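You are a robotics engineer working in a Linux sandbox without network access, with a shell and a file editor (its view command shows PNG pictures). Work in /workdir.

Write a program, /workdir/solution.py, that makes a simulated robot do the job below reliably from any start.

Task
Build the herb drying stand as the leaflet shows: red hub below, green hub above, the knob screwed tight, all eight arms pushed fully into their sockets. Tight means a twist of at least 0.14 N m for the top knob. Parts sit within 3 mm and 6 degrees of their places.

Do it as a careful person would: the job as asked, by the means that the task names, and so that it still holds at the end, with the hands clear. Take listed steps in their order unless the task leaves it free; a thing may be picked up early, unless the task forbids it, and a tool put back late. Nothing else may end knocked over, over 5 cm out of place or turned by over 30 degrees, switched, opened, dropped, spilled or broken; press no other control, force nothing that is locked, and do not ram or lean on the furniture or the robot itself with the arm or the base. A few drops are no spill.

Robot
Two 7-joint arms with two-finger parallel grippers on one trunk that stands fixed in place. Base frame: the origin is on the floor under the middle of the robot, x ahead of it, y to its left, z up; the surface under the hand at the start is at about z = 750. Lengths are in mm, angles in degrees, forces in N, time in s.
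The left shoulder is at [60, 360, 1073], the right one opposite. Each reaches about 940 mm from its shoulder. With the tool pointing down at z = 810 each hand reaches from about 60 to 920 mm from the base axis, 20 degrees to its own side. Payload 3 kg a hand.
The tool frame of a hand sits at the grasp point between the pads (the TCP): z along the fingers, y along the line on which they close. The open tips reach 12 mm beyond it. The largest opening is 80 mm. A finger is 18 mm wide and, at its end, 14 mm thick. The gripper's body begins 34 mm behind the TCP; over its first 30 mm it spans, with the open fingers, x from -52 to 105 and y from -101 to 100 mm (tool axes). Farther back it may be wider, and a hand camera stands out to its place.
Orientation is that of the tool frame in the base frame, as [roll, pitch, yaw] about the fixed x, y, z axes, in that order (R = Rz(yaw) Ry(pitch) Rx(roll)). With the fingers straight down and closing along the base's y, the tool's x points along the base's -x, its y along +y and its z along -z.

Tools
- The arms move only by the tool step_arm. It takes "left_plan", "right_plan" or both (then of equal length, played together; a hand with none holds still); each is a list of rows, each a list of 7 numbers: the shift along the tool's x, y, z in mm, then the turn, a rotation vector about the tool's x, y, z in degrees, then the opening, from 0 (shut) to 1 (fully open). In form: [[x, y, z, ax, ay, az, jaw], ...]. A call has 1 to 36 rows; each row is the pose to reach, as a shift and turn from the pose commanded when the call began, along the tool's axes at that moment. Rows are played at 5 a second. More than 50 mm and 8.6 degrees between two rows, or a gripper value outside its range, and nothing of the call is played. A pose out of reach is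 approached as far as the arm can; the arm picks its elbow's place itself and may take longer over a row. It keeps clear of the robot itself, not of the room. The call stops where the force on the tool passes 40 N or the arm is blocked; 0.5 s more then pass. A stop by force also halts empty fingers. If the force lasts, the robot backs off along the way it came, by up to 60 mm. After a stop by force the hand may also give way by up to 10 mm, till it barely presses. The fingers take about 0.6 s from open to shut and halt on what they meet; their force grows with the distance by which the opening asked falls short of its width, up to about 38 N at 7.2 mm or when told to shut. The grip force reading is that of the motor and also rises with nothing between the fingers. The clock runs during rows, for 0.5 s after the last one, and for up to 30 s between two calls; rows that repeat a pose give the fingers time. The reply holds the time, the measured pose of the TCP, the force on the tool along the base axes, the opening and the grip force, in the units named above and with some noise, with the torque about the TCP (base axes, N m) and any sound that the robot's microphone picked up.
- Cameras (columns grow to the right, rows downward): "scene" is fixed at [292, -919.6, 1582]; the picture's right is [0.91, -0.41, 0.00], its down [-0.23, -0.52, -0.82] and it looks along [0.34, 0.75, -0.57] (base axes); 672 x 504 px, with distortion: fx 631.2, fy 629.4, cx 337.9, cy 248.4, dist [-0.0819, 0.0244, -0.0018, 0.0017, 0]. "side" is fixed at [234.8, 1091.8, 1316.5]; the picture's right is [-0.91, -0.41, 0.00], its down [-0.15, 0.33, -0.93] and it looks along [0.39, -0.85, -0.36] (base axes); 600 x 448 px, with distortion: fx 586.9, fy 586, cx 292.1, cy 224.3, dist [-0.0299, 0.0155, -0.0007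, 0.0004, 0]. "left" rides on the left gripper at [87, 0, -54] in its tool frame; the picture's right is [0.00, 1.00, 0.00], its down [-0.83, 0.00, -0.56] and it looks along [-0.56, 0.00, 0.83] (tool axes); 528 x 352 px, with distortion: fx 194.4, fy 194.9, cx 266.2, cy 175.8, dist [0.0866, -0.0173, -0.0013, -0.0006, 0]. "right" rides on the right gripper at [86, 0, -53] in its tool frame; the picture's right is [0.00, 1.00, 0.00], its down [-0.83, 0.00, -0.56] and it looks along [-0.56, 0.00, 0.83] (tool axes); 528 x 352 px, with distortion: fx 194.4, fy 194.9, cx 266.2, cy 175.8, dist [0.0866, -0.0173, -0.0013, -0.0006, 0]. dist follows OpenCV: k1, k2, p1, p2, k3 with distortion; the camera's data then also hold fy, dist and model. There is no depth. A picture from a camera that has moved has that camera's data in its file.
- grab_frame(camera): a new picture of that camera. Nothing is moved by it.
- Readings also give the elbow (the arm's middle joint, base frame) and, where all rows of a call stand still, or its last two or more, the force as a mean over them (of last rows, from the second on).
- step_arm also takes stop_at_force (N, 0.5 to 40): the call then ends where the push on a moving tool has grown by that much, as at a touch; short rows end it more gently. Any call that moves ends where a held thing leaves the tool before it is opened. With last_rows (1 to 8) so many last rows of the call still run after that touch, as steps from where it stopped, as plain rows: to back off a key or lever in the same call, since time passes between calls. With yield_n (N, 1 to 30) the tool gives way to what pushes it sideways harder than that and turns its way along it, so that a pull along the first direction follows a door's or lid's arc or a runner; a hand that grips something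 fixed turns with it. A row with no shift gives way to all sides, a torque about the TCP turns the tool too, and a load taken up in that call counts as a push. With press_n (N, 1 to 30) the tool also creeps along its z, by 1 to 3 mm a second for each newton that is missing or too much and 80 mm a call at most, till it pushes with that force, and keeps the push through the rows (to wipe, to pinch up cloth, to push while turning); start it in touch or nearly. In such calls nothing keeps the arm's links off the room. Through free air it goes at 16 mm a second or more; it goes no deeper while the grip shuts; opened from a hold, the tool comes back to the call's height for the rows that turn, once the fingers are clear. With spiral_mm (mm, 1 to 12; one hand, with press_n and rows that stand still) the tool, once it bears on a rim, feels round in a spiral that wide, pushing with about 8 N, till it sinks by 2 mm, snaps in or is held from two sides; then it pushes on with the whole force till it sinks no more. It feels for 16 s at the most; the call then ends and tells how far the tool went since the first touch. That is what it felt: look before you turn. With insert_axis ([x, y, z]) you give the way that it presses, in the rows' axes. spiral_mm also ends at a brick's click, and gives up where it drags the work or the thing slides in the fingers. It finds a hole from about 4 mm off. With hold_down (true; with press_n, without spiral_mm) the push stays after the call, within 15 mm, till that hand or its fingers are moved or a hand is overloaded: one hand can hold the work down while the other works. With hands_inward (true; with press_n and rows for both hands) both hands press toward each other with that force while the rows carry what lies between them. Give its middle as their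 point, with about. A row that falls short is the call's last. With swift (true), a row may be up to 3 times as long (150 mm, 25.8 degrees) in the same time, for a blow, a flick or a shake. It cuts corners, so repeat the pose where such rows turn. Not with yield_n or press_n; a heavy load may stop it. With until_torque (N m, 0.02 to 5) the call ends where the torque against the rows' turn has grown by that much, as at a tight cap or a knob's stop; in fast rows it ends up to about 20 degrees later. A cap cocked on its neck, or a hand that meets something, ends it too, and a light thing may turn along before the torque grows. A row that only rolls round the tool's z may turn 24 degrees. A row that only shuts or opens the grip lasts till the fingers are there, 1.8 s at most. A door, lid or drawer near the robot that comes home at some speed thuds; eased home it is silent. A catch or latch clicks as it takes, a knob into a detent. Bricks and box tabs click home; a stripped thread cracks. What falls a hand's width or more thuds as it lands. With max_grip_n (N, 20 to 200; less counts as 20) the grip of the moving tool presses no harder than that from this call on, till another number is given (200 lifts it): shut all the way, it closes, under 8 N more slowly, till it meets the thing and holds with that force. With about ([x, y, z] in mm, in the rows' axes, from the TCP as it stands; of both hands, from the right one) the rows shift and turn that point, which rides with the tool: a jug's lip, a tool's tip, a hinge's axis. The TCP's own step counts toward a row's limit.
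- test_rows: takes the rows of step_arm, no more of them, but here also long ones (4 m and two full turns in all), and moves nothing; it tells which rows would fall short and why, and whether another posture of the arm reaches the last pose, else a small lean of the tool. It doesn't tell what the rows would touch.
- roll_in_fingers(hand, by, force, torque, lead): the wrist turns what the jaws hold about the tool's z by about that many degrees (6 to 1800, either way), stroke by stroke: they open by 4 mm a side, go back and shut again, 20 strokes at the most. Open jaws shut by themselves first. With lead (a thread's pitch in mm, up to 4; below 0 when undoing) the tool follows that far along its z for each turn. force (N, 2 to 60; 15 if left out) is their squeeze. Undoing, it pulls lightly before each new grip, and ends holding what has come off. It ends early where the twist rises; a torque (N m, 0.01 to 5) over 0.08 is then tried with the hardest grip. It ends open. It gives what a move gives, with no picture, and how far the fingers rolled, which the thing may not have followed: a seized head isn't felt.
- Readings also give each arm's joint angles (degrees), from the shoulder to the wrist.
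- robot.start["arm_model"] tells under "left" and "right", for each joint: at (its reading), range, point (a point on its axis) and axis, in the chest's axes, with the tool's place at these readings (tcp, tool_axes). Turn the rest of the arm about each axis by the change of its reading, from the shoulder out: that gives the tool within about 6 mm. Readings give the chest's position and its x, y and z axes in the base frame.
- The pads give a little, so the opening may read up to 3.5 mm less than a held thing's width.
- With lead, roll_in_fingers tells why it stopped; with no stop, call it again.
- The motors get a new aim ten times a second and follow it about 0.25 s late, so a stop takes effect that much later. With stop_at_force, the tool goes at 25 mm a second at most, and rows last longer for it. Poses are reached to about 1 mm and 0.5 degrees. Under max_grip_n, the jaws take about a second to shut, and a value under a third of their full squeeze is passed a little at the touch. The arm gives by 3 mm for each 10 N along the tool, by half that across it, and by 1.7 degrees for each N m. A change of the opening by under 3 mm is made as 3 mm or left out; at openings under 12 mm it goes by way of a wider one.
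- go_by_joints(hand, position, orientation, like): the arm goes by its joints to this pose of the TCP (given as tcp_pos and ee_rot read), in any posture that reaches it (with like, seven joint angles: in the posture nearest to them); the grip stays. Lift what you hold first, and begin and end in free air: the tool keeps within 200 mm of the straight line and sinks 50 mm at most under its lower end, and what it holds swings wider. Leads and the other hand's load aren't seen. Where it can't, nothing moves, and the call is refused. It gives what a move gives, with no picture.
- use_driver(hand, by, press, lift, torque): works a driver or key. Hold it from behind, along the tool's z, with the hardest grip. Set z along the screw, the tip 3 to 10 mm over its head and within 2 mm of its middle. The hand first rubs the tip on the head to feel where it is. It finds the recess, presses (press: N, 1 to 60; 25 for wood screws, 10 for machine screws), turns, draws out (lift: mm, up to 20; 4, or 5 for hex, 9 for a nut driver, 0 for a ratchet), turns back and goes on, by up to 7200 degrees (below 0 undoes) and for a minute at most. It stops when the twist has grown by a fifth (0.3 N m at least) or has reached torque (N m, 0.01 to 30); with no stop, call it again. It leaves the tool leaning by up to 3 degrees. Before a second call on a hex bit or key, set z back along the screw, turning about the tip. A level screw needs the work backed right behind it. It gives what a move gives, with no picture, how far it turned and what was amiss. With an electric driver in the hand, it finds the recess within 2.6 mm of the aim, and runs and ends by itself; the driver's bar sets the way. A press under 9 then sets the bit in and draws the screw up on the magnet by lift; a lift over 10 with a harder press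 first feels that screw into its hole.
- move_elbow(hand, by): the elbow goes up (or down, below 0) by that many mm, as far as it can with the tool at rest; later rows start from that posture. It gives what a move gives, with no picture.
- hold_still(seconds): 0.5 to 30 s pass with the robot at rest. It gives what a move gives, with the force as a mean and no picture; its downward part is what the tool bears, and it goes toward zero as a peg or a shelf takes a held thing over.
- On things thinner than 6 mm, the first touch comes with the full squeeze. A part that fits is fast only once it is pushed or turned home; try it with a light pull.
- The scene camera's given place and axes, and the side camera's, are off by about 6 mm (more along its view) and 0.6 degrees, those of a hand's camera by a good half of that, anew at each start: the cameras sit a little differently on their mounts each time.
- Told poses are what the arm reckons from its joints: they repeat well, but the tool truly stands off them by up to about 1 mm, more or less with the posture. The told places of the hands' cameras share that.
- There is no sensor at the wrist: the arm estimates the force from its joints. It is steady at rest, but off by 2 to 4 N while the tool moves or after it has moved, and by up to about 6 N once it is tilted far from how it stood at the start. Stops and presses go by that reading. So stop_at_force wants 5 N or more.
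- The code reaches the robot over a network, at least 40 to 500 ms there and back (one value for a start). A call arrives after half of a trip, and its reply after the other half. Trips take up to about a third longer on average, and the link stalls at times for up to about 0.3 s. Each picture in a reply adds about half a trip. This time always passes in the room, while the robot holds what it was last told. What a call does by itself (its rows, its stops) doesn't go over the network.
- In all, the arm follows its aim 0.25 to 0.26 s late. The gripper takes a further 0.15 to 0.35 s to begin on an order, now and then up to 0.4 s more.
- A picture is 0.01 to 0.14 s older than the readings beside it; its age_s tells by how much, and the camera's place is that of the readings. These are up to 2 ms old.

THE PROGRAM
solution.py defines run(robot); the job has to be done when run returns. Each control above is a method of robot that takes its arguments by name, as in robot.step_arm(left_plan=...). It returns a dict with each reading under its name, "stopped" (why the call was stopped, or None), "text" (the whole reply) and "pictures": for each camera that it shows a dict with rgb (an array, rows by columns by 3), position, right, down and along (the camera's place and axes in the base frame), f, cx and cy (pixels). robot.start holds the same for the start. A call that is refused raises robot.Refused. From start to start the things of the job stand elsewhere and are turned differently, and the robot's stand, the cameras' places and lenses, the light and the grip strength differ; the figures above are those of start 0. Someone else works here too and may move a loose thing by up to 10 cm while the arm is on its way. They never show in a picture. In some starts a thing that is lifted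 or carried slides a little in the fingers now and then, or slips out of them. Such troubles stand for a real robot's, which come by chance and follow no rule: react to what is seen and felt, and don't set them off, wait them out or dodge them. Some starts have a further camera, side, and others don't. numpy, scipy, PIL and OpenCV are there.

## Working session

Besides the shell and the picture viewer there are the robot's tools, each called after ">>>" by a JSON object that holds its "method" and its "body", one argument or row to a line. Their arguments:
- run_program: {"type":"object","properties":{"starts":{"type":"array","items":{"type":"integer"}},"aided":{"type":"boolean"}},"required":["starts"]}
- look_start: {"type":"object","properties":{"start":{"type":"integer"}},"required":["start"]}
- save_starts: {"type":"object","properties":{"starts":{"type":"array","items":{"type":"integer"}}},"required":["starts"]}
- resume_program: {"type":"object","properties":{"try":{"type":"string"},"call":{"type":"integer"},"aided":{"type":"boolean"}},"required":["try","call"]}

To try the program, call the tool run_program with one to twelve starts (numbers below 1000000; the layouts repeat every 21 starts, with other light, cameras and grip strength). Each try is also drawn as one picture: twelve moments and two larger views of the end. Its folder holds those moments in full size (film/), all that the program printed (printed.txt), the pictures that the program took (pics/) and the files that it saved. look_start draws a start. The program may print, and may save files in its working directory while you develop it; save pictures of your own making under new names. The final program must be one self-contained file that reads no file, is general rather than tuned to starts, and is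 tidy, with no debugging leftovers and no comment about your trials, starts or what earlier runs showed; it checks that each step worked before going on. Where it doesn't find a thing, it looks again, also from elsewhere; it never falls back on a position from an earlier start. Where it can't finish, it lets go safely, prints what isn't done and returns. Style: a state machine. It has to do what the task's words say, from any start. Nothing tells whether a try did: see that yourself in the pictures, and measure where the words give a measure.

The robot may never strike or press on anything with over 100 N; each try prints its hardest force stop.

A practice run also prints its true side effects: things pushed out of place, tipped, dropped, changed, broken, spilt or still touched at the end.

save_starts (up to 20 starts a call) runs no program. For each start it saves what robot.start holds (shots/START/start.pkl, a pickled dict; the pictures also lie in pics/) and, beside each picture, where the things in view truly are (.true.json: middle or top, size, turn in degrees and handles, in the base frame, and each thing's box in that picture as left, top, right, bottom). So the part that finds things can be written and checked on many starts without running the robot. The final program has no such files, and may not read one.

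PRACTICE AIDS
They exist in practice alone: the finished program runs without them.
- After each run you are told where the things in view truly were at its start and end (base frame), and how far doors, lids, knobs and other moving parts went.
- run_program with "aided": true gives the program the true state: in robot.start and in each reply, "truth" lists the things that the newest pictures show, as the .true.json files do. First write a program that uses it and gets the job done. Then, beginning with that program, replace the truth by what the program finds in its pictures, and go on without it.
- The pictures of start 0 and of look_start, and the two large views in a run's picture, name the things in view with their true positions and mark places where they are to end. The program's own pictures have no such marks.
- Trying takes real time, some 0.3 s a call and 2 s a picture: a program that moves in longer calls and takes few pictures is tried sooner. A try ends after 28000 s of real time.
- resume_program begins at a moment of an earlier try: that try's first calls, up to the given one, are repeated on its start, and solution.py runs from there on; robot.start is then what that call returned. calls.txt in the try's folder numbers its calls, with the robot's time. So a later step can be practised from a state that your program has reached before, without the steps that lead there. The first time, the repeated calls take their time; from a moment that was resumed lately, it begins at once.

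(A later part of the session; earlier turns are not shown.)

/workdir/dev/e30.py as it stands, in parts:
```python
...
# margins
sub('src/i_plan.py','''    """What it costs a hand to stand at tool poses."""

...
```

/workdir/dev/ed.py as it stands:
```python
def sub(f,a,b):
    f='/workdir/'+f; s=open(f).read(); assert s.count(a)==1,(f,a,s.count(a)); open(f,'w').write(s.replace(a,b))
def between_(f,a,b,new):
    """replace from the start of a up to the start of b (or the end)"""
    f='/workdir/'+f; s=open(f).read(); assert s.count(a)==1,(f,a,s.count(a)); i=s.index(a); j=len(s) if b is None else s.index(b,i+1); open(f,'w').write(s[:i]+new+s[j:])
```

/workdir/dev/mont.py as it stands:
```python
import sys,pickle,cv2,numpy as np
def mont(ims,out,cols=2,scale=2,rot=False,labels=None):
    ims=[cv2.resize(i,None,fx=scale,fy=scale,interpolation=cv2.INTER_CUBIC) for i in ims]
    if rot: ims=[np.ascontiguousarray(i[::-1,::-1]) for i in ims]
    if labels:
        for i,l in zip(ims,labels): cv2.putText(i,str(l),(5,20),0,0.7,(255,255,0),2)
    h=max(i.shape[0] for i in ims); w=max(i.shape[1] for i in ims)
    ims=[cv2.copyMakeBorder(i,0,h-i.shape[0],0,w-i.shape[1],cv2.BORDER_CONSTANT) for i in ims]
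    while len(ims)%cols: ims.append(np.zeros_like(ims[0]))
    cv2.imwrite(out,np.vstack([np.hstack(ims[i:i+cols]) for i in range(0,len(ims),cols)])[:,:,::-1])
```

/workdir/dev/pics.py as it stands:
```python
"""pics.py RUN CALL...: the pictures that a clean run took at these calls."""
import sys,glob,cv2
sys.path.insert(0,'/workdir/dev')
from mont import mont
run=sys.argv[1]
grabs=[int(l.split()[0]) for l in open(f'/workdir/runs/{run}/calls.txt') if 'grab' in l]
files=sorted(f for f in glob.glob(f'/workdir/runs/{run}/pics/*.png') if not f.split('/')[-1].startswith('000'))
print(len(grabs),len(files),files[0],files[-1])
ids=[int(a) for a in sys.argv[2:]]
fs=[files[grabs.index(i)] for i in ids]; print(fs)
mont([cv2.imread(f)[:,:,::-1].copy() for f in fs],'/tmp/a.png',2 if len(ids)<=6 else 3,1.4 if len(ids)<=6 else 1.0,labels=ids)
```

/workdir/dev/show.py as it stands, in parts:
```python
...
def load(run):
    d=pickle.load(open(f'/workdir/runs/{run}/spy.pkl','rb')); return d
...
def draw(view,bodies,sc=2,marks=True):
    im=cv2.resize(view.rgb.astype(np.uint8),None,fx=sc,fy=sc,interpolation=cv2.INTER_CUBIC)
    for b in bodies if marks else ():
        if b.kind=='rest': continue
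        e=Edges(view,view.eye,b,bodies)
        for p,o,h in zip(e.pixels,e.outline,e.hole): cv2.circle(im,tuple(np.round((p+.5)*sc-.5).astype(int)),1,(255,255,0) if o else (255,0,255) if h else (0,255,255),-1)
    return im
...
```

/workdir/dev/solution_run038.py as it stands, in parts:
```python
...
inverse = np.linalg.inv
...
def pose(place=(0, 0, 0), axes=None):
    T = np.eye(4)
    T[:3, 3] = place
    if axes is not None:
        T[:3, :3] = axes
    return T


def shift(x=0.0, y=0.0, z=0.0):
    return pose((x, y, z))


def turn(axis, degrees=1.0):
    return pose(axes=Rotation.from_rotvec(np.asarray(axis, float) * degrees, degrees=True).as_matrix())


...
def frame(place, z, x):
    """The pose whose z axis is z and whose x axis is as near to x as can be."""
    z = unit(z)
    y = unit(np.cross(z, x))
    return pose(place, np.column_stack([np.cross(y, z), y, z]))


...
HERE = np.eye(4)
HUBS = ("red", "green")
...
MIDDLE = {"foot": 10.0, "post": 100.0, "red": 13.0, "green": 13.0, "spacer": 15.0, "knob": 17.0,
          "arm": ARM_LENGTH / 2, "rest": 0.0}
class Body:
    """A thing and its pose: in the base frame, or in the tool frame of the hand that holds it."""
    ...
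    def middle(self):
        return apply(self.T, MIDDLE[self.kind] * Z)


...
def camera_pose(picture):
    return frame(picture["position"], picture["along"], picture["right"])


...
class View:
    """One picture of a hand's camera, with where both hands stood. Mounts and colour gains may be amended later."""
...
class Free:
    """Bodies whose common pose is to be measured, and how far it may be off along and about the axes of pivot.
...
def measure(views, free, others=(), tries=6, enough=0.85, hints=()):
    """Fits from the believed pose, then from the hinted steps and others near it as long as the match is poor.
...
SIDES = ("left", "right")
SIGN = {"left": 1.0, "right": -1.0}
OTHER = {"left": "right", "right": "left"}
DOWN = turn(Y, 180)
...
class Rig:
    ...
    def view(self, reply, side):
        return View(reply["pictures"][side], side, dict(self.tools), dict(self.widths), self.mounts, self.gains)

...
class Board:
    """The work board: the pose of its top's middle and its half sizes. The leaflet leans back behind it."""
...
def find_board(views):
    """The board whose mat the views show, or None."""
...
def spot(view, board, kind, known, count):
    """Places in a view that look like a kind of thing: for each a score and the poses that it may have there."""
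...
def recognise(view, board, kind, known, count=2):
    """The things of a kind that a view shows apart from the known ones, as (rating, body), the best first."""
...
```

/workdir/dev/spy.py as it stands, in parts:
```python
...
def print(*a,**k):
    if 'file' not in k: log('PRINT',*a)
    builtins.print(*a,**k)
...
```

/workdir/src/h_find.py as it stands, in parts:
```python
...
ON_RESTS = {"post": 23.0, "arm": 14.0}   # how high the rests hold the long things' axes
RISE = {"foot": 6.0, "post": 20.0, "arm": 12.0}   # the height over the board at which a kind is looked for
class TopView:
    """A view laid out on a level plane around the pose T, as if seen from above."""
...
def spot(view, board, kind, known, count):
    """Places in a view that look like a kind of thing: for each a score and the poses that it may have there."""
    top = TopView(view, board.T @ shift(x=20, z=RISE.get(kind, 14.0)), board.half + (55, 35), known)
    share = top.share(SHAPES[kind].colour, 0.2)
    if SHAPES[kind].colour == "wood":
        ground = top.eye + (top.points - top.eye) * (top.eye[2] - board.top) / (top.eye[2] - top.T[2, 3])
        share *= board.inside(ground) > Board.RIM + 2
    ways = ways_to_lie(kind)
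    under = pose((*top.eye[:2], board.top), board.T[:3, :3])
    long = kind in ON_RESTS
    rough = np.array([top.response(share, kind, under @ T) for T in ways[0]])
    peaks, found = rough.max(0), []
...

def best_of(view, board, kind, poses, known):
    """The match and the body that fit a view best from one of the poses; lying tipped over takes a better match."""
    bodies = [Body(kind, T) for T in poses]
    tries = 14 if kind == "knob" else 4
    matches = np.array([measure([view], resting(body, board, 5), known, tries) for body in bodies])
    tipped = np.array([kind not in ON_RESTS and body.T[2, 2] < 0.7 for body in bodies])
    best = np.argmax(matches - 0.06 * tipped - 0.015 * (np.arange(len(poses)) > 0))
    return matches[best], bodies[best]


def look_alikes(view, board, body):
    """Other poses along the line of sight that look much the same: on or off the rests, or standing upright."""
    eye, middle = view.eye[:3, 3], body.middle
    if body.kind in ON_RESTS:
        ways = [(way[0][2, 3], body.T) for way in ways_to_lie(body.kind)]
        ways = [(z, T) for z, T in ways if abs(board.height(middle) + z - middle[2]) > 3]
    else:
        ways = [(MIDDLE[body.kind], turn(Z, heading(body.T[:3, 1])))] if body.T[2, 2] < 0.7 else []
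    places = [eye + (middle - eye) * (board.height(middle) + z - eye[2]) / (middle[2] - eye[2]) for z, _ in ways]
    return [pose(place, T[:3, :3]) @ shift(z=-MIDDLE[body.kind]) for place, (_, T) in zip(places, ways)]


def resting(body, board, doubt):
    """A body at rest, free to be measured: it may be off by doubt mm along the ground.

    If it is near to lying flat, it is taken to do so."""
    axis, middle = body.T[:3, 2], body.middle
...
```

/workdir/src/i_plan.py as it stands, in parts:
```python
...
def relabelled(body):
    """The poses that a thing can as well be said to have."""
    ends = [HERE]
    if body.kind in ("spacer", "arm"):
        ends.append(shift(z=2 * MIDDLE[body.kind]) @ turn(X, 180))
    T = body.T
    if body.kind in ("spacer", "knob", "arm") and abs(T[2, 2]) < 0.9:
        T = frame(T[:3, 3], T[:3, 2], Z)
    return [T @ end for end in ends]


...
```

View /tmp/b.png

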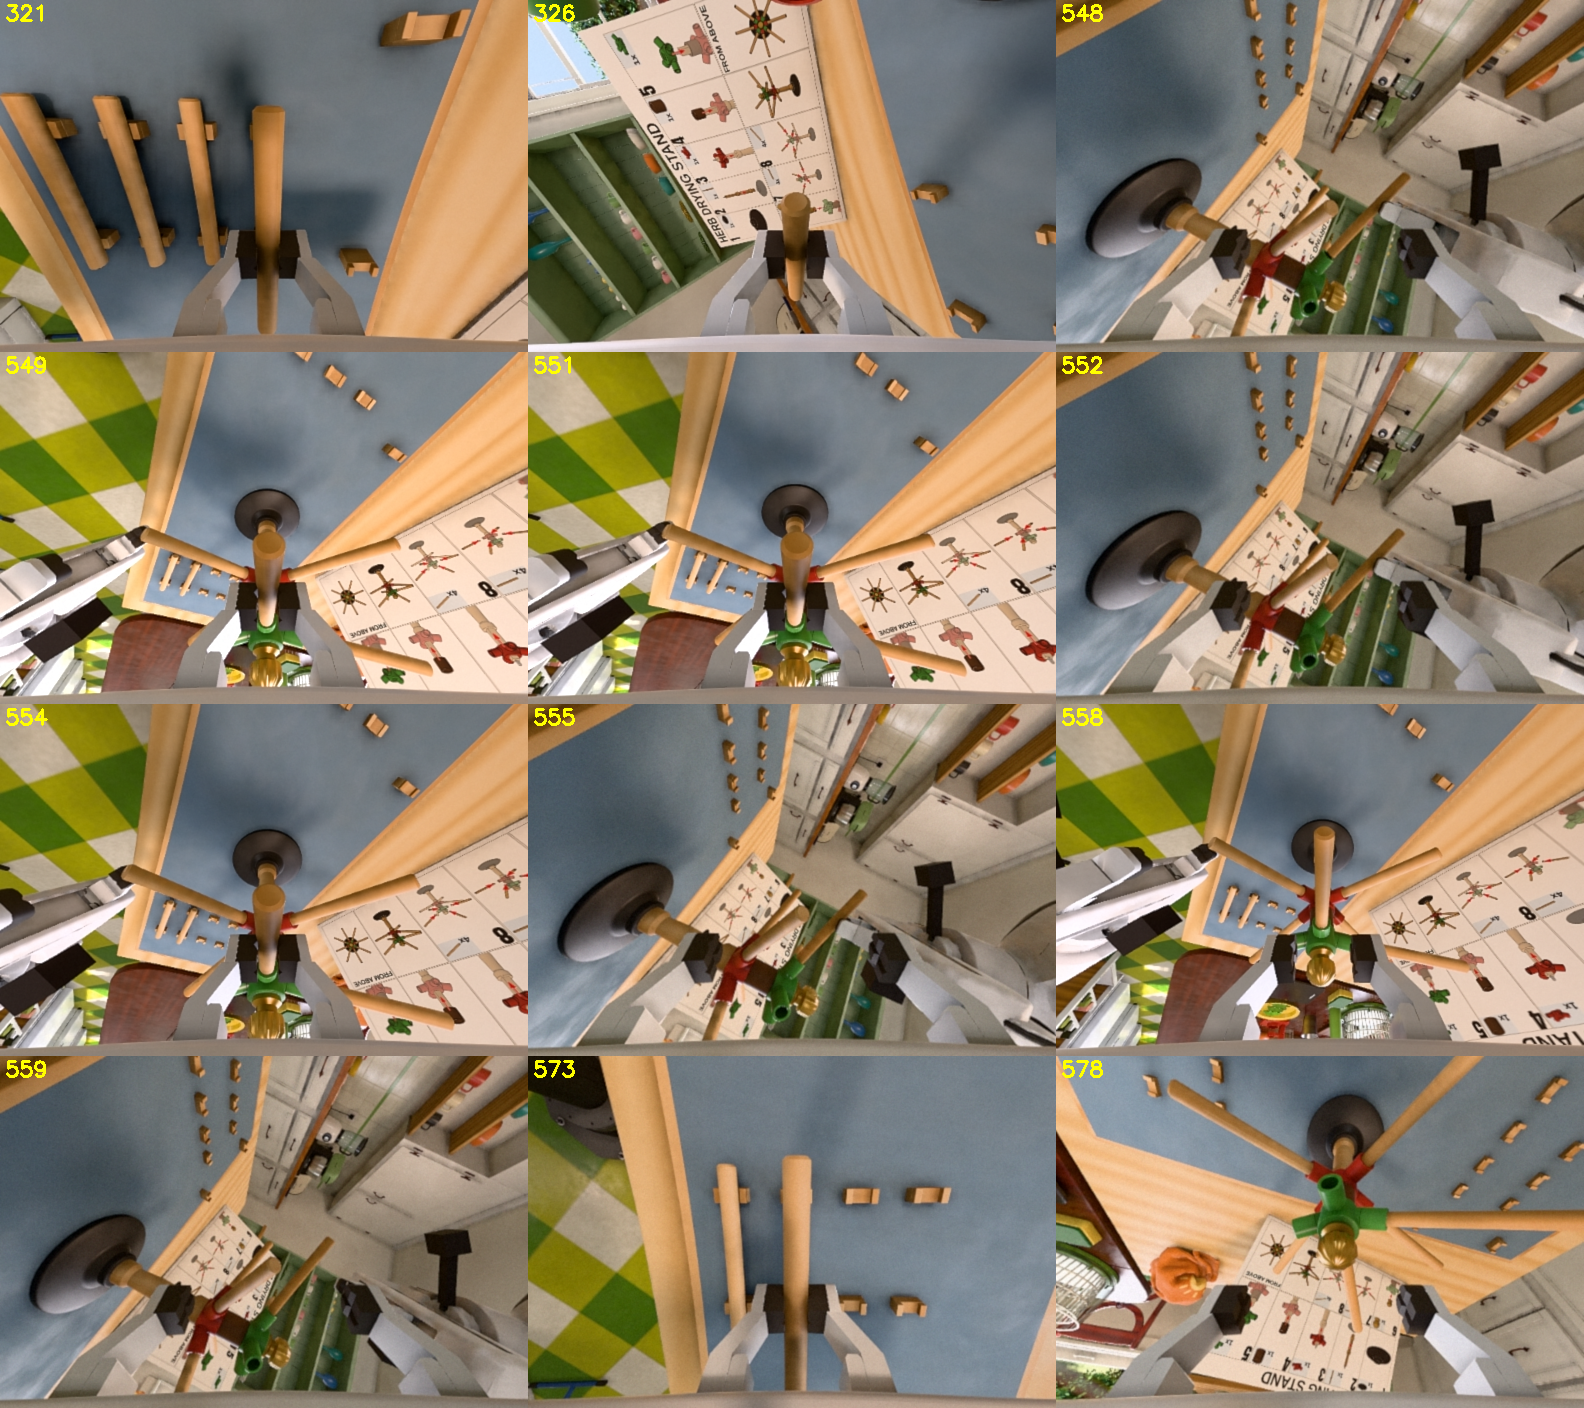

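View /tmp/a.png

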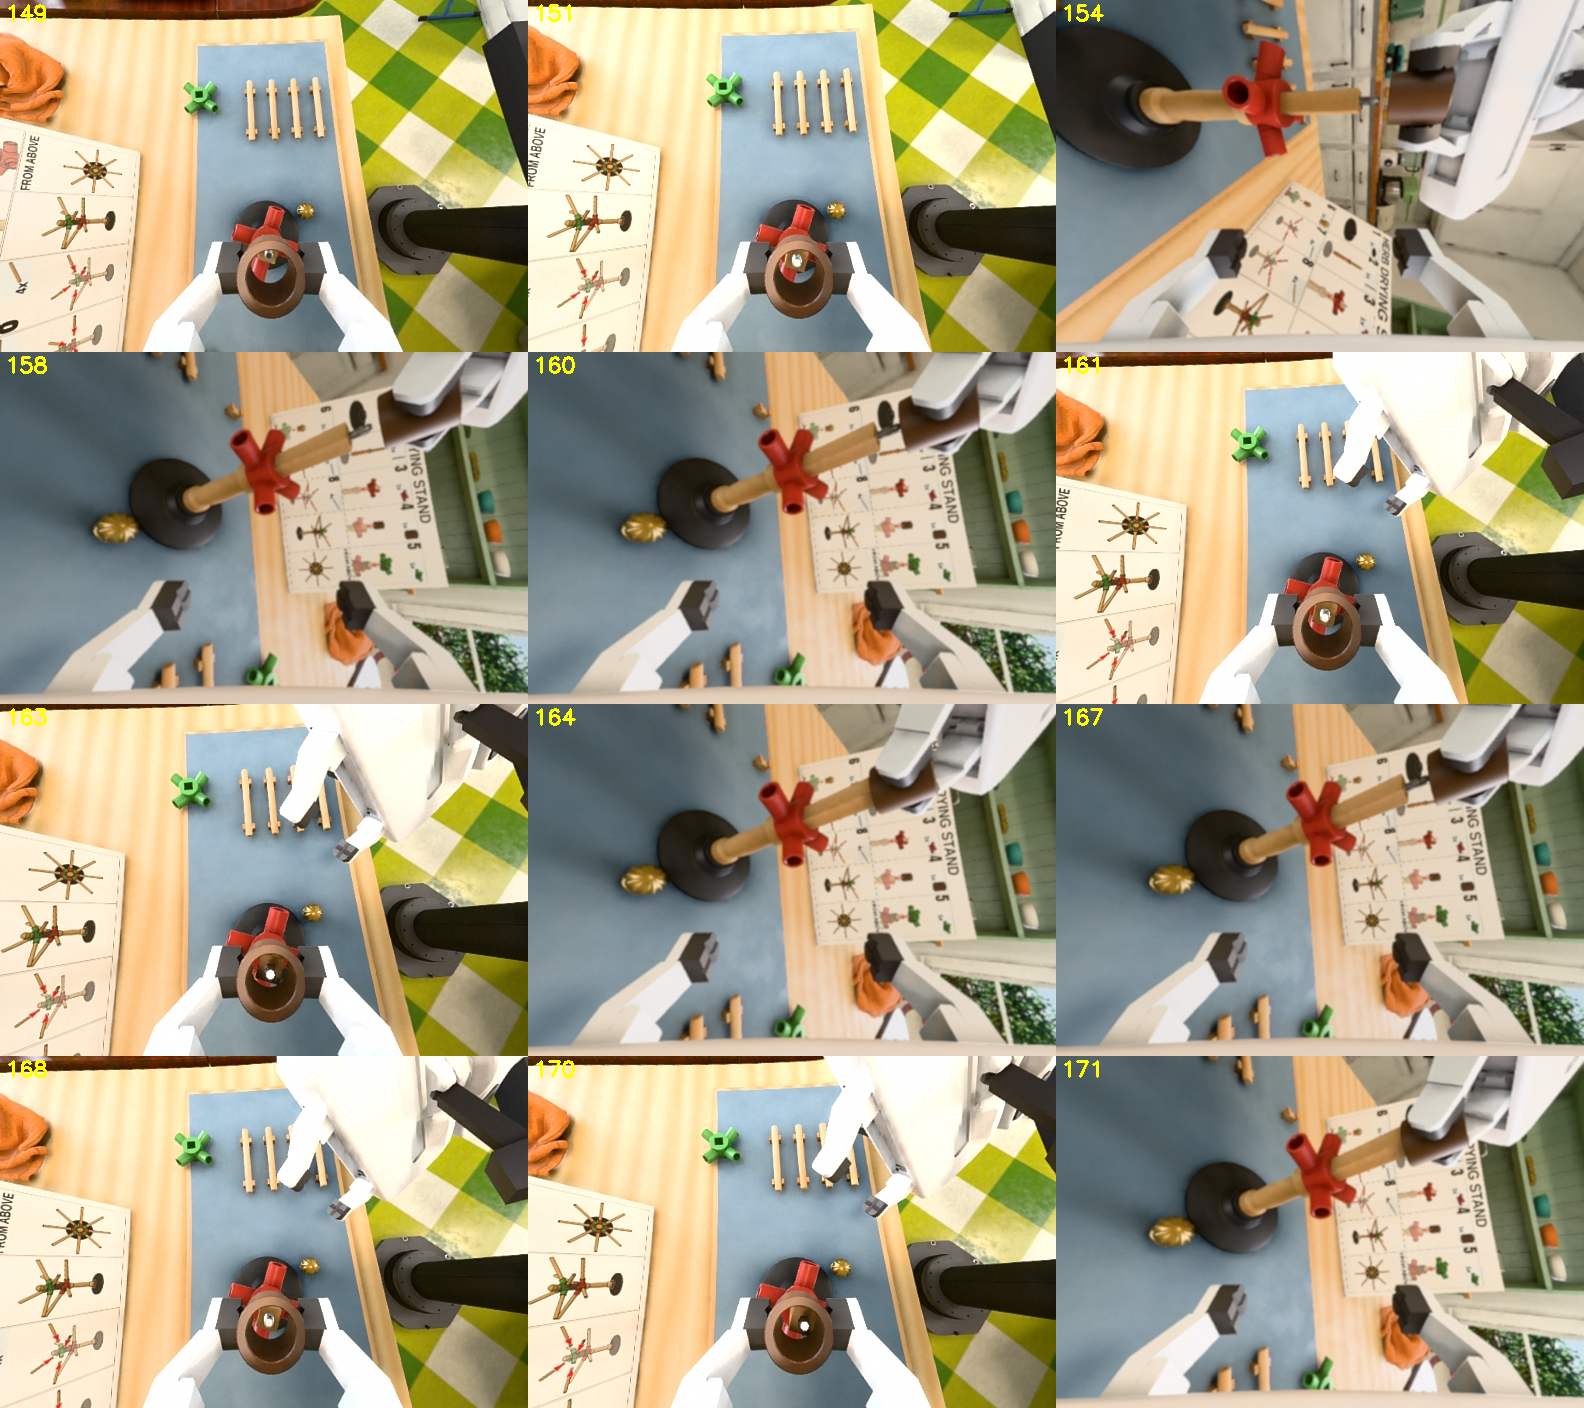

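```bash
cd /workdir && python3 dev/pics.py 038_start330 63 68 70 72 77 82 87 213 219 224 233 239; cat dev/ed.py; cat dev/build.py
```

```text
244 244 /workdir/runs/038_start330/pics/004_left.png /workdir/runs/038_start330/pics/999_right.png
['/workdir/runs/038_start330/pics/083_right.png', '/workdir/runs/038_start330/pics/089_right.png', '/workdir/runs/038_start330/pics/091_right.png', '/workdir/runs/038_start330/pics/094_right.png', '/workdir/runs/038_start330/pics/1005_left.png', '/workdir/runs/038_start330/pics/100_left.png', '/workdir/runs/038_start330/pics/1010_right.png', '/workdir/runs/038_start330/pics/216_left.png', '/workdir/runs/038_start330/pics/218_left.png', '/workdir/runs/038_start330/pics/221_right.png', '/workdir/runs/038_start330/pics/230_right.png', '/workdir/runs/038_start330/pics/231_left.png']
def sub(f,a,b):
    f='/workdir/'+f; s=open(f).read(); assert s.count(a)==1,(f,a,s.count(a)); open(f,'w').write(s.replace(a,b))
def between_(f,a,b,new):
    """replace from the start of a up to the start of b (or the end)"""
    f='/workdir/'+f; s=open(f).read(); assert s.count(a)==1,(f,a,s.count(a)); i=s.index(a); j=len(s) if b is None else s.index(b,i+1); open(f,'w').write(s[:i]+new+s[j:])
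import sys,glob
parts=sorted(glob.glob('/workdir/src/[a-z]_*.py'))
def lib(upto='z'):
    return ''.join(open(p).read() for p in parts if p.split('/')[-1][0]<=upto)
if __name__=='__main__':
    open('/workdir/solution.py','w').write(lib(sys.argv[1])+''.join('\n\n'+open(f).read() for f in sys.argv[2:]))
```

View /tmp/a.png

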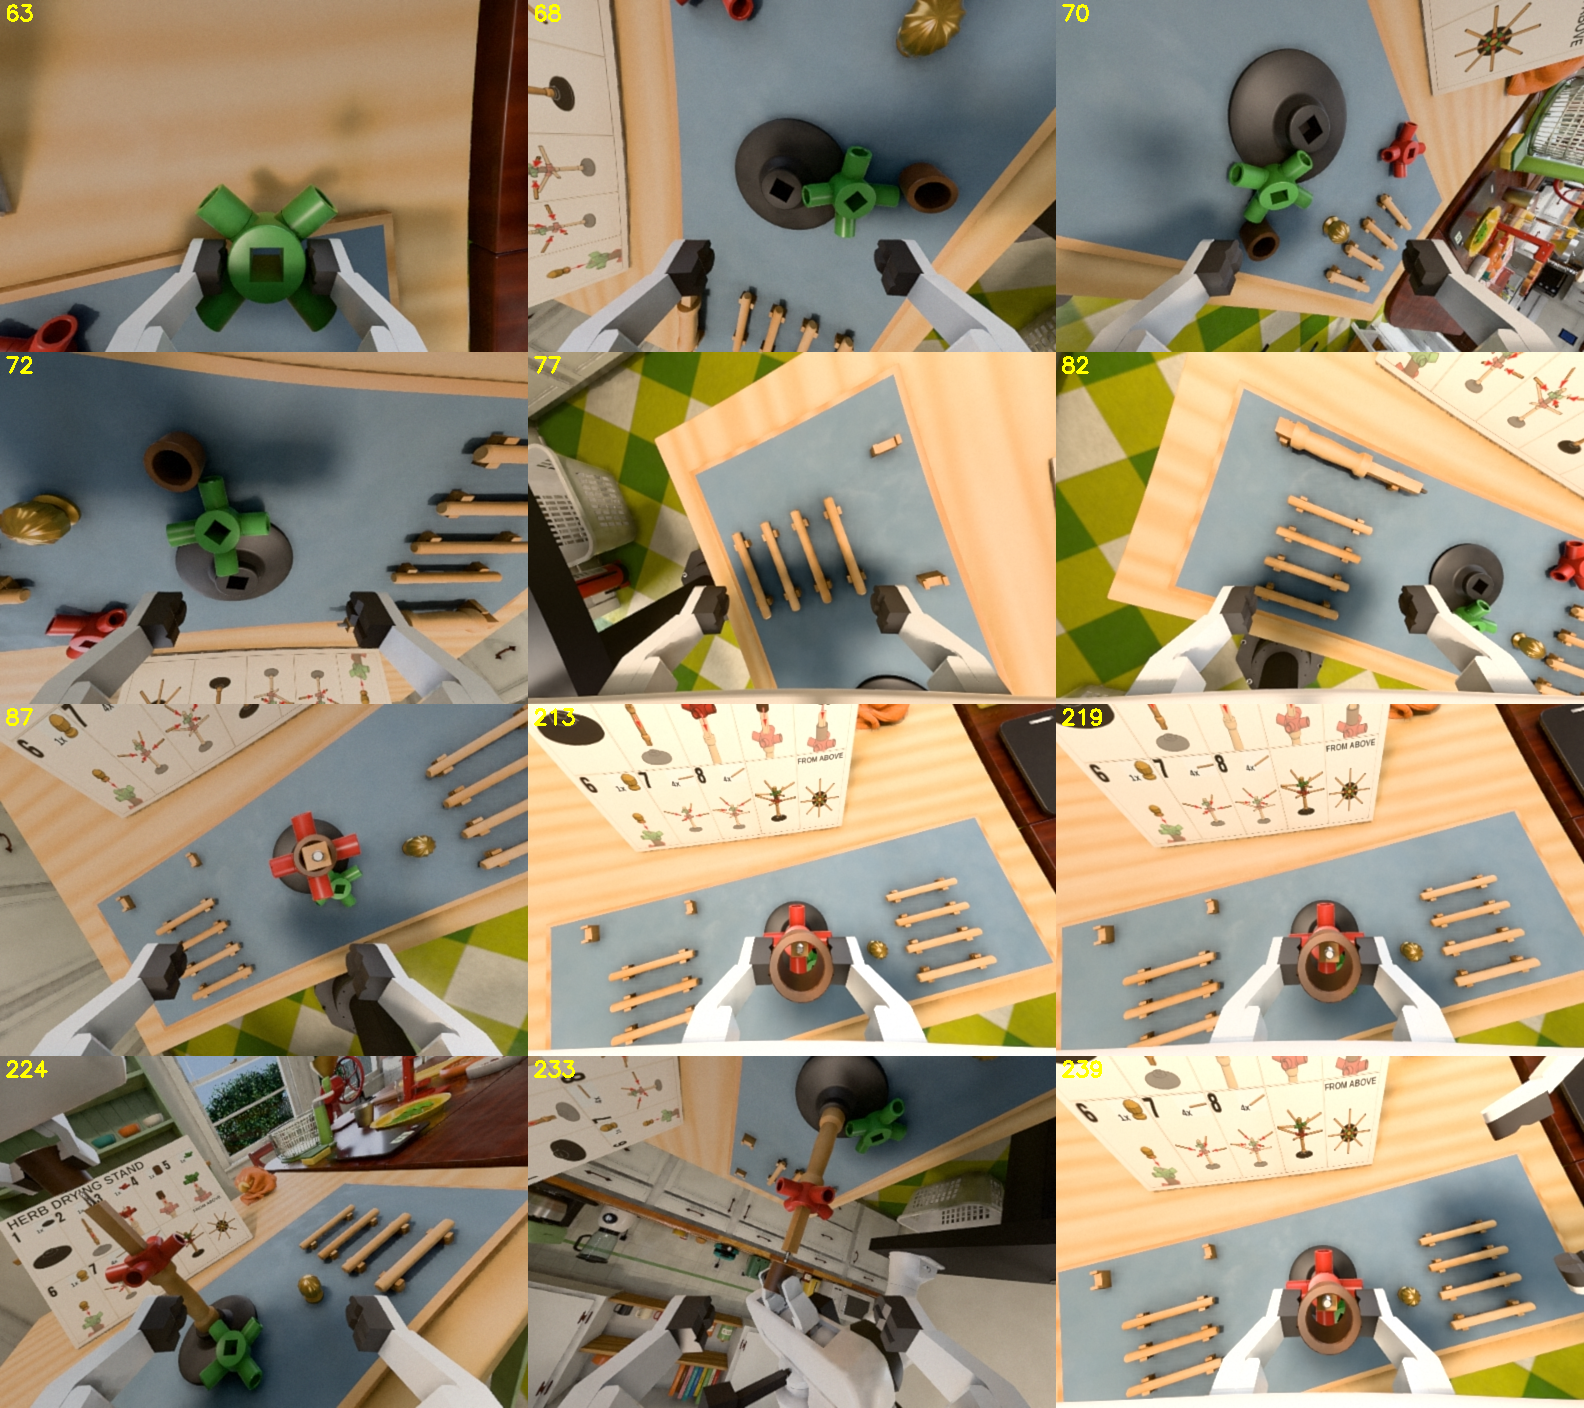

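```bash
cd /workdir && sed -i "s/^files=sorted(f for f in glob.glob(f'\/workdir\/runs\/{run}\/pics\/\*.png') if not f.split('\/')\[-1\].startswith('000'))/files=sorted((f for f in glob.glob(f'\/workdir\/runs\/{run}\/pics\/*.png') if not f.split('\/')[-1].startswith('000')),key=lambda f:int(f.split('\/')[-1].split('_')[0]))/" dev/pics.py && cat > dev/clean.py <<'E'
"""Views from the pictures of a clean run."""
from show import *
import json,glob
def pic(run,n):
    f=glob.glob(f'/workdir/runs/{run}/pics/{n:03d}_[lr]*.json')[0]; p=json.load(open(f)); p['rgb']=cv2.imread(f[:-4]+'png')[:,:,::-1].copy(); return p,f.split('_')[-1][:-5]
NOMINAL=frame((86.5,0,-53.5),(-0.56,0,0.83),(0,1,0))
def cview(run,n,width=80,gains=None):
    p,side=pic(run,n)
    tools={s:shift(480,420*SIGN[s],1030)@turn(Z,-60*SIGN[s])@DOWN for s in SIDES}; tools[side]=camera_pose(p)@inverse(NOMINAL)
    return View(p,side,tools,{side:width,OTHER[side]:80},{s:NOMINAL for s in SIDES},gains or {s:np.ones(3,np.float32) for s in SIDES})
def numbers(run):
    return sorted(int(f.split('/')[-1].split('_')[0]) for f in glob.glob(f'/workdir/runs/{run}/pics/*.png') if not f.split('/')[-1].startswith('000'))
E
cat > dev/t30.py <<'E'
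from clean import *
import time
run='038_start330'; ns=numbers(run)
board=Board(shift(740,-100,759),(150,340))
vs=[cview(run,n) for n in ns[:3]]; board=find_board(vs); print(board.T[:3,3],board.half)
foot=Body('foot',shift(753,-101,759)@turn(Z,-14)); post=Body('post',foot.T@shift(z=6)); red=Body('red',foot.T@shift(z=133)); sp=Body('spacer',foot.T@shift(z=159))
ims=[]
for n in [n for n in ns if 85<n<112]+[n for n in ns if 250<n<330][:16]:
    v=cview(run,n); known=[foot] if n<120 else [foot,post,red,sp]
    t=time.time(); s=spot(v,board,'green',known,2); r=recognise(v,board,'green',known)
    print(n,v.side,[round(a,2) for a,_ in s],[(round(m,2),b.middle.round(),b.T[:3,2].round(2)) for m,b in r],round(time.time()-t,1))
    ims.append(draw(v,[b for _,b in r],1))
mont(ims,'/tmp/a.png',5,.65)
E
cd dev && OMP_NUM_THREADS=1 python3 t30.py
```

```text
[ 742. -104.  759.] [153.42 420.06]
89 right [0.35] [] 1.7
91 right [0.4] [(np.float64(0.93), array([ 689., -114.,  772.]), array([-0., -0.,  1.]))] 2.2
94 right [] [] 1.4
100 left [] [] 1.4
105 right [0.42] [(np.float64(1.07), array([ 689., -115.,  772.]), array([-0., -0.,  1.]))] 2.0
111 left [0.49] [] 1.3
255 left [] [] 1.2
261 right [0.38] [(np.float64(1.08), array([ 689., -114.,  772.]), array([ 0.,  0., -1.]))] 1.7
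264 right [] [] 1.0
270 left [] [] 1.5
277 right [] [] 1.2
283 left [0.37, 0.3] [] 2.8
289 right [0.38] [(np.float64(1.03), array([ 689., -113.,  772.]), array([-0., -0.,  1.]))] 2.3
293 right [] [] 1.2
298 left [] [] 0.8
304 right [0.42] [(np.float64(1.08), array([ 692., -113.,  772.]), array([-0.,  0.,  1.]))] 2.2
308 right [0.25] [] 2.0
314 left [] [] 0.9
319 right [0.33] [(np.float64(1.08), array([ 690., -116.,  772.]), array([ 0.01, -0.  , -1.  ]))] 2.5
323 right [] [] 1.1
329 left [] [] 0.6
```

```bash
cd /workdir && cat > /tmp/e.py <<'E'
import sys; sys.path.insert(0,'/workdir/dev')
from ed import *
sub('src/h_find.py','''    top = TopView(view, board.T @ shift(x=20, z=RISE.get(kind, 14.0)), board.half + (55, 35), known)
''','''    cover = [body for body in known if body.kind != "foot"]   # a thing may lie on the foot
    top = TopView(view, board.T @ shift(x=20, z=RISE.get(kind, 14.0)), board.half + (55, 35), cover)
''')
between_('src/h_find.py','def best_of(','def look_alikes','''def best_of(view, board, kind, poses, known):
    """The match and the body that fit a view best from one of the poses; lying tipped over takes a better match."""
    bodies = [Body(kind, T) for T in poses]
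    tries = 14 if kind == "knob" else 4
    matches = np.array([measure([view], resting(body, board, 5), known, tries) for body in bodies])
    tipped = np.array([kind not in ON_RESTS and body.T[2, 2] < 0.7 for body in bodies])
    best = np.argmax(matches - 0.06 * tipped - 0.015 * (np.arange(len(poses)) > 0))
    if kind != "foot" and 0.25 < matches[best] < 0.75:
        match, body = max((propped(view, board, body, known) for body in bodies[best:best + 1]), key=first)
        if match > max(0.75, matches[best] + 0.12):
            return match, body
    return matches[best], bodies[best]


def propped(view, board, body, known):
    """The match and the body of a thing that lies about where body does, but with one side up on something."""
    eye, middle = view.eye[:3, 3], body.middle
    slanted = Body(body.kind, body.T)
    tilt = 7 if body.kind in ON_RESTS else 14
    free = Free([slanted], (5, 5, 6, tilt, tilt, 6), pose(middle))
    raised = (eye - middle) * 6 / (eye[2] - middle[2])
    hints = [np.r_[raised, tilt * turn(Z, bearing)[:3, 0]] for bearing in range(0, 360, 45)]
    return measure([view], free, known, 8, hints=hints), slanted


''')
E
python3 /tmp/e.py && cd dev && OMP_NUM_THREADS=1 python3 t30.py
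```

```text
[ 742. -104.  759.] [153.42 420.06]
89 right [0.58, 0.27] [(np.float64(1.52), array([ 694., -116.,  782.]), array([-0.33, -0.07,  0.94]))] 1.4
91 right [0.64] [(np.float64(1.57), array([ 694., -110.,  780.]), array([-0.33, -0.1 ,  0.94]))] 1.6
94 right [0.7, 0.34] [(np.float64(1.65), array([ 692., -115.,  782.]), array([-0.35, -0.08,  0.93]))] 1.7
100 left [0.29] [(np.float64(0.8), array([ 705., -122.,  772.]), array([ 0.  ,  0.01, -1.  ]))] 2.6
105 right [0.69, 0.25] [(np.float64(1.64), array([ 695., -113.,  783.]), array([-0.35, -0.1 ,  0.93]))] 2.2
111 left [0.6, 0.47] [] 2.6
255 left [] [] 1.3
261 right [0.52, 0.27] [(np.float64(1.41), array([ 693., -112.,  777.]), array([ 0.31,  0.1 , -0.95]))] 3.7
264 right [0.67, 0.27] [(np.float64(1.51), array([ 696., -115.,  781.]), array([-0.3 , -0.08,  0.95]))] 2.1
270 left [0.59, 0.27] [(np.float64(1.53), array([ 696., -117.,  769.]), array([-0.35, -0.1 ,  0.93]))] 2.0
277 right [0.63, 0.28] [] 3.6
283 left [0.64, 0.36] [(np.float64(1.57), array([ 694., -121.,  767.]), array([-0.35, -0.1 ,  0.93]))] 2.8
289 right [0.51, 0.28] [(np.float64(1.45), array([ 694., -112.,  783.]), array([-0.36, -0.11,  0.93]))] 3.3
293 right [0.63, 0.33] [] 3.3
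298 left [0.41] [] 1.8
304 right [0.51, 0.25] [(np.float64(1.36), array([ 692., -114.,  775.]), array([ 0.29,  0.1 , -0.95]))] 2.0
308 right [0.61, 0.3] [(np.float64(1.14), array([ 694., -111.,  772.]), array([-0.,  0.,  1.]))] 2.5
314 left [] [] 0.8
319 right [0.63, 0.28] [(np.float64(1.55), array([ 695., -114.,  783.]), array([-0.36, -0.09,  0.93]))] 2.2
323 right [0.68] [(np.float64(1.56), array([ 696., -116.,  783.]), array([ 0.35,  0.08, -0.93]))] 1.8
329 left [] [] 0.6
```

View /tmp/a.png

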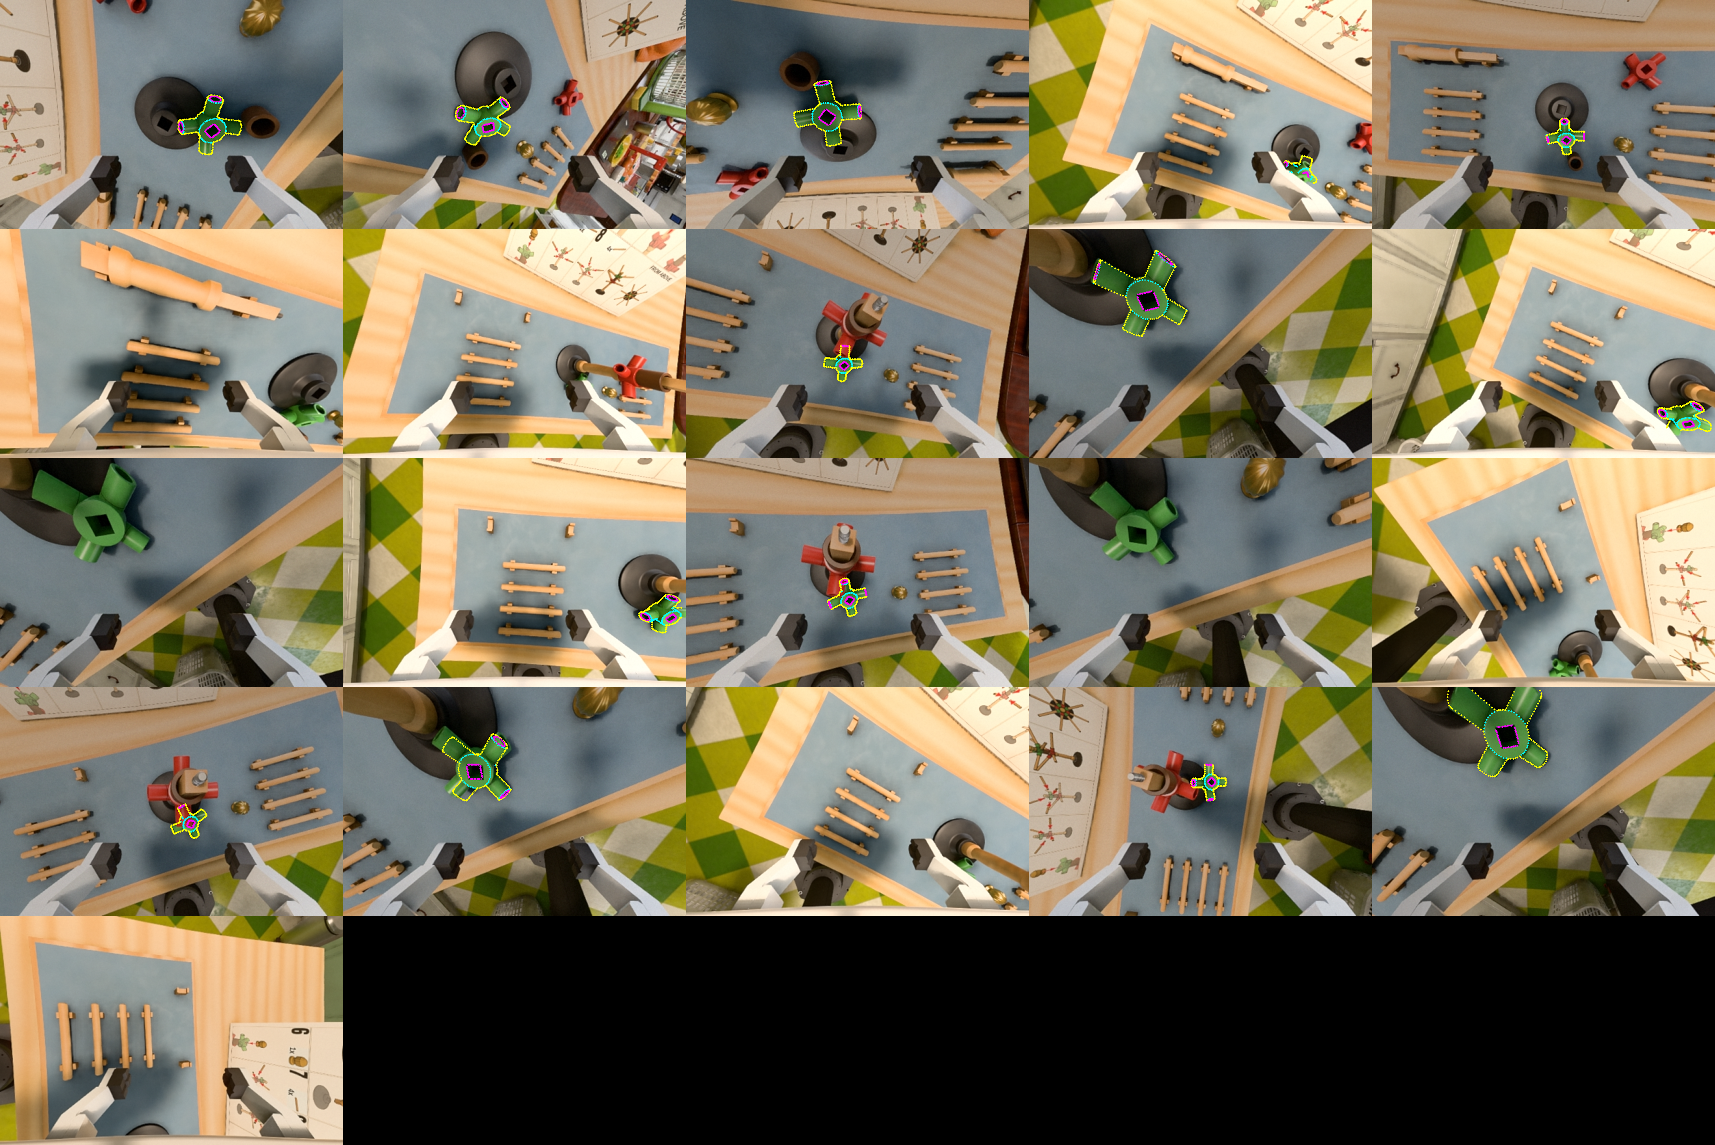

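```bash
cd /workdir && cat > /tmp/e.py <<'E'
import sys; sys.path.insert(0,'/workdir/dev')
from ed import *
between_('src/h_find.py','def best_of(','def look_alikes','''def best_of(view, board, kind, poses, known):
    """The match and the body that fit a view best from one of the poses.

    Lying tipped over takes a better match, and lying askew a much better one."""
    bodies = [Body(kind, T) for T in poses]
    tries = 14 if kind == "knob" else 4
    matches = np.array([measure([view], resting(body, board, 5), known, tries) for body in bodies])
    tipped = np.array([kind not in ON_RESTS and body.T[2, 2] < 0.7 for body in bodies])
    best = np.argmax(matches - 0.06 * tipped - 0.015 * (np.arange(len(poses)) > 0))
    if kind != "foot" and 0.25 < matches[best] < 0.75:
        ways_up = [bodies[best].T, turned_over(bodies[best])][:1 + (kind in HUBS)]
        match, body = max((askew(view, Body(kind, T), known) for T in ways_up), key=first)
        if match > max(0.8, matches[best] + 0.15):
            return match, body
    return matches[best], bodies[best]


def turned_over(body):
    return body.T @ shift(z=2 * MIDDLE[body.kind]) @ turn(X, 180)


def askew(view, body, known):
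    """The match and the body of a thing that lies about where it is believed to, but with one side up on something."""
    sight = view.eye[:3, 3] - body.middle
    tilt = 6 if body.kind in ON_RESTS else 13
    free = Free([body], (5, 5, 6, tilt, tilt, 6), pose(body.middle))
    hints = [np.r_[4 * k * sight / sight[2], k * tilt * turn(Z, bearing)[:3, 0]]
             for k, bearing in product((1, 2), range(0, 360, 45))]
    measure([view], free, known, 1, 0.93, hints)
    return measure([view], free, known, 6, 0.93), body


''')
sub('src/i_plan.py','''    ends = [HERE]
    if body.kind in ("spacer", "arm"):
        ends.append(shift(z=2 * MIDDLE[body.kind]) @ turn(X, 180))
    T = body.T
    if body.kind in ("spacer", "knob", "arm") and abs(T[2, 2]) < 0.9:
        T = frame(T[:3, 3], T[:3, 2], Z)
    return [T @ end for end in ends]
''','''    T = body.T
    if body.kind in ("spacer", "knob", "arm") and abs(T[2, 2]) < 0.9:
        T = frame(T[:3, 3], T[:3, 2], Z)
    return [T, T @ turned_over(body.kind)] if body.kind in ("spacer", "arm") else [T]
''')
sub('src/h_find.py','''def turned_over(body):
    return body.T @ shift(z=2 * MIDDLE[body.kind]) @ turn(X, 180)
''','''def turned_over(kind):
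    return shift(z=2 * MIDDLE[kind]) @ turn(X, 180)
''')
sub('src/h_find.py','''        ways_up = [bodies[best].T, turned_over(bodies[best])][:1 + (kind in HUBS)]
        match, body = max((askew(view, Body(kind, T), known) for T in ways_up), key=first)
''','''        ways_up = [HERE, turned_over(kind)] if kind in HUBS else [HERE]
        match, body = max((askew(view, Body(kind, bodies[best].T @ way), known) for way in ways_up), key=first)
''')
E
python3 /tmp/e.py && cd dev && OMP_NUM_THREADS=1 python3 t30.py
```

```text
[ 742. -104.  759.] [153.42 420.06]
89 right [0.58, 0.27] [(np.float64(1.57), array([ 694., -116.,  782.]), array([-0.35, -0.07,  0.93]))] 2.2
91 right [0.64] [(np.float64(1.63), array([ 694., -111.,  780.]), array([-0.34, -0.09,  0.94]))] 3.0
94 right [0.7, 0.34] [(np.float64(1.65), array([ 691., -115.,  782.]), array([-0.35, -0.08,  0.93]))] 3.1
100 left [0.29] [(np.float64(0.8), array([ 705., -122.,  772.]), array([ 0.  ,  0.01, -1.  ]))] 4.9
105 right [0.69, 0.25] [(np.float64(1.65), array([ 695., -113.,  782.]), array([-0.35, -0.09,  0.93]))] 2.2
111 left [0.6, 0.47] [] 2.6
255 left [] [] 1.3
261 right [0.52, 0.27] [(np.float64(1.46), array([ 693., -112.,  781.]), array([-0.33, -0.09,  0.94]))] 5.3
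264 right [0.67, 0.27] [(np.float64(1.66), array([ 696., -115.,  783.]), array([-0.35, -0.08,  0.93]))] 3.5
270 left [0.59, 0.27] [(np.float64(1.54), array([ 696., -118.,  768.]), array([-0.36, -0.1 ,  0.93]))] 4.9
277 right [0.63, 0.28] [] 4.4
283 left [0.64, 0.36] [(np.float64(1.55), array([ 695., -118.,  770.]), array([-0.34, -0.11,  0.93]))] 2.5
289 right [0.51, 0.28] [(np.float64(1.45), array([ 694., -112.,  782.]), array([-0.35, -0.1 ,  0.93]))] 4.4
293 right [0.63, 0.33] [(np.float64(1.57), array([ 696., -115.,  783.]), array([-0.36, -0.08,  0.93]))] 5.8
298 left [0.41] [] 2.4
304 right [0.51, 0.25] [(np.float64(1.42), array([ 694., -113.,  781.]), array([-0.34, -0.09,  0.93]))] 3.0
308 right [0.61, 0.3] [(np.float64(1.59), array([ 696., -115.,  783.]), array([-0.35, -0.08,  0.93]))] 3.4
314 left [] [] 0.7
319 right [0.63, 0.28] [(np.float64(1.57), array([ 695., -114.,  782.]), array([-0.36, -0.08,  0.93]))] 4.2
323 right [0.68] [(np.float64(1.61), array([ 696., -116.,  783.]), array([-0.36, -0.08,  0.93]))] 2.5
329 left [] [] 0.6
```

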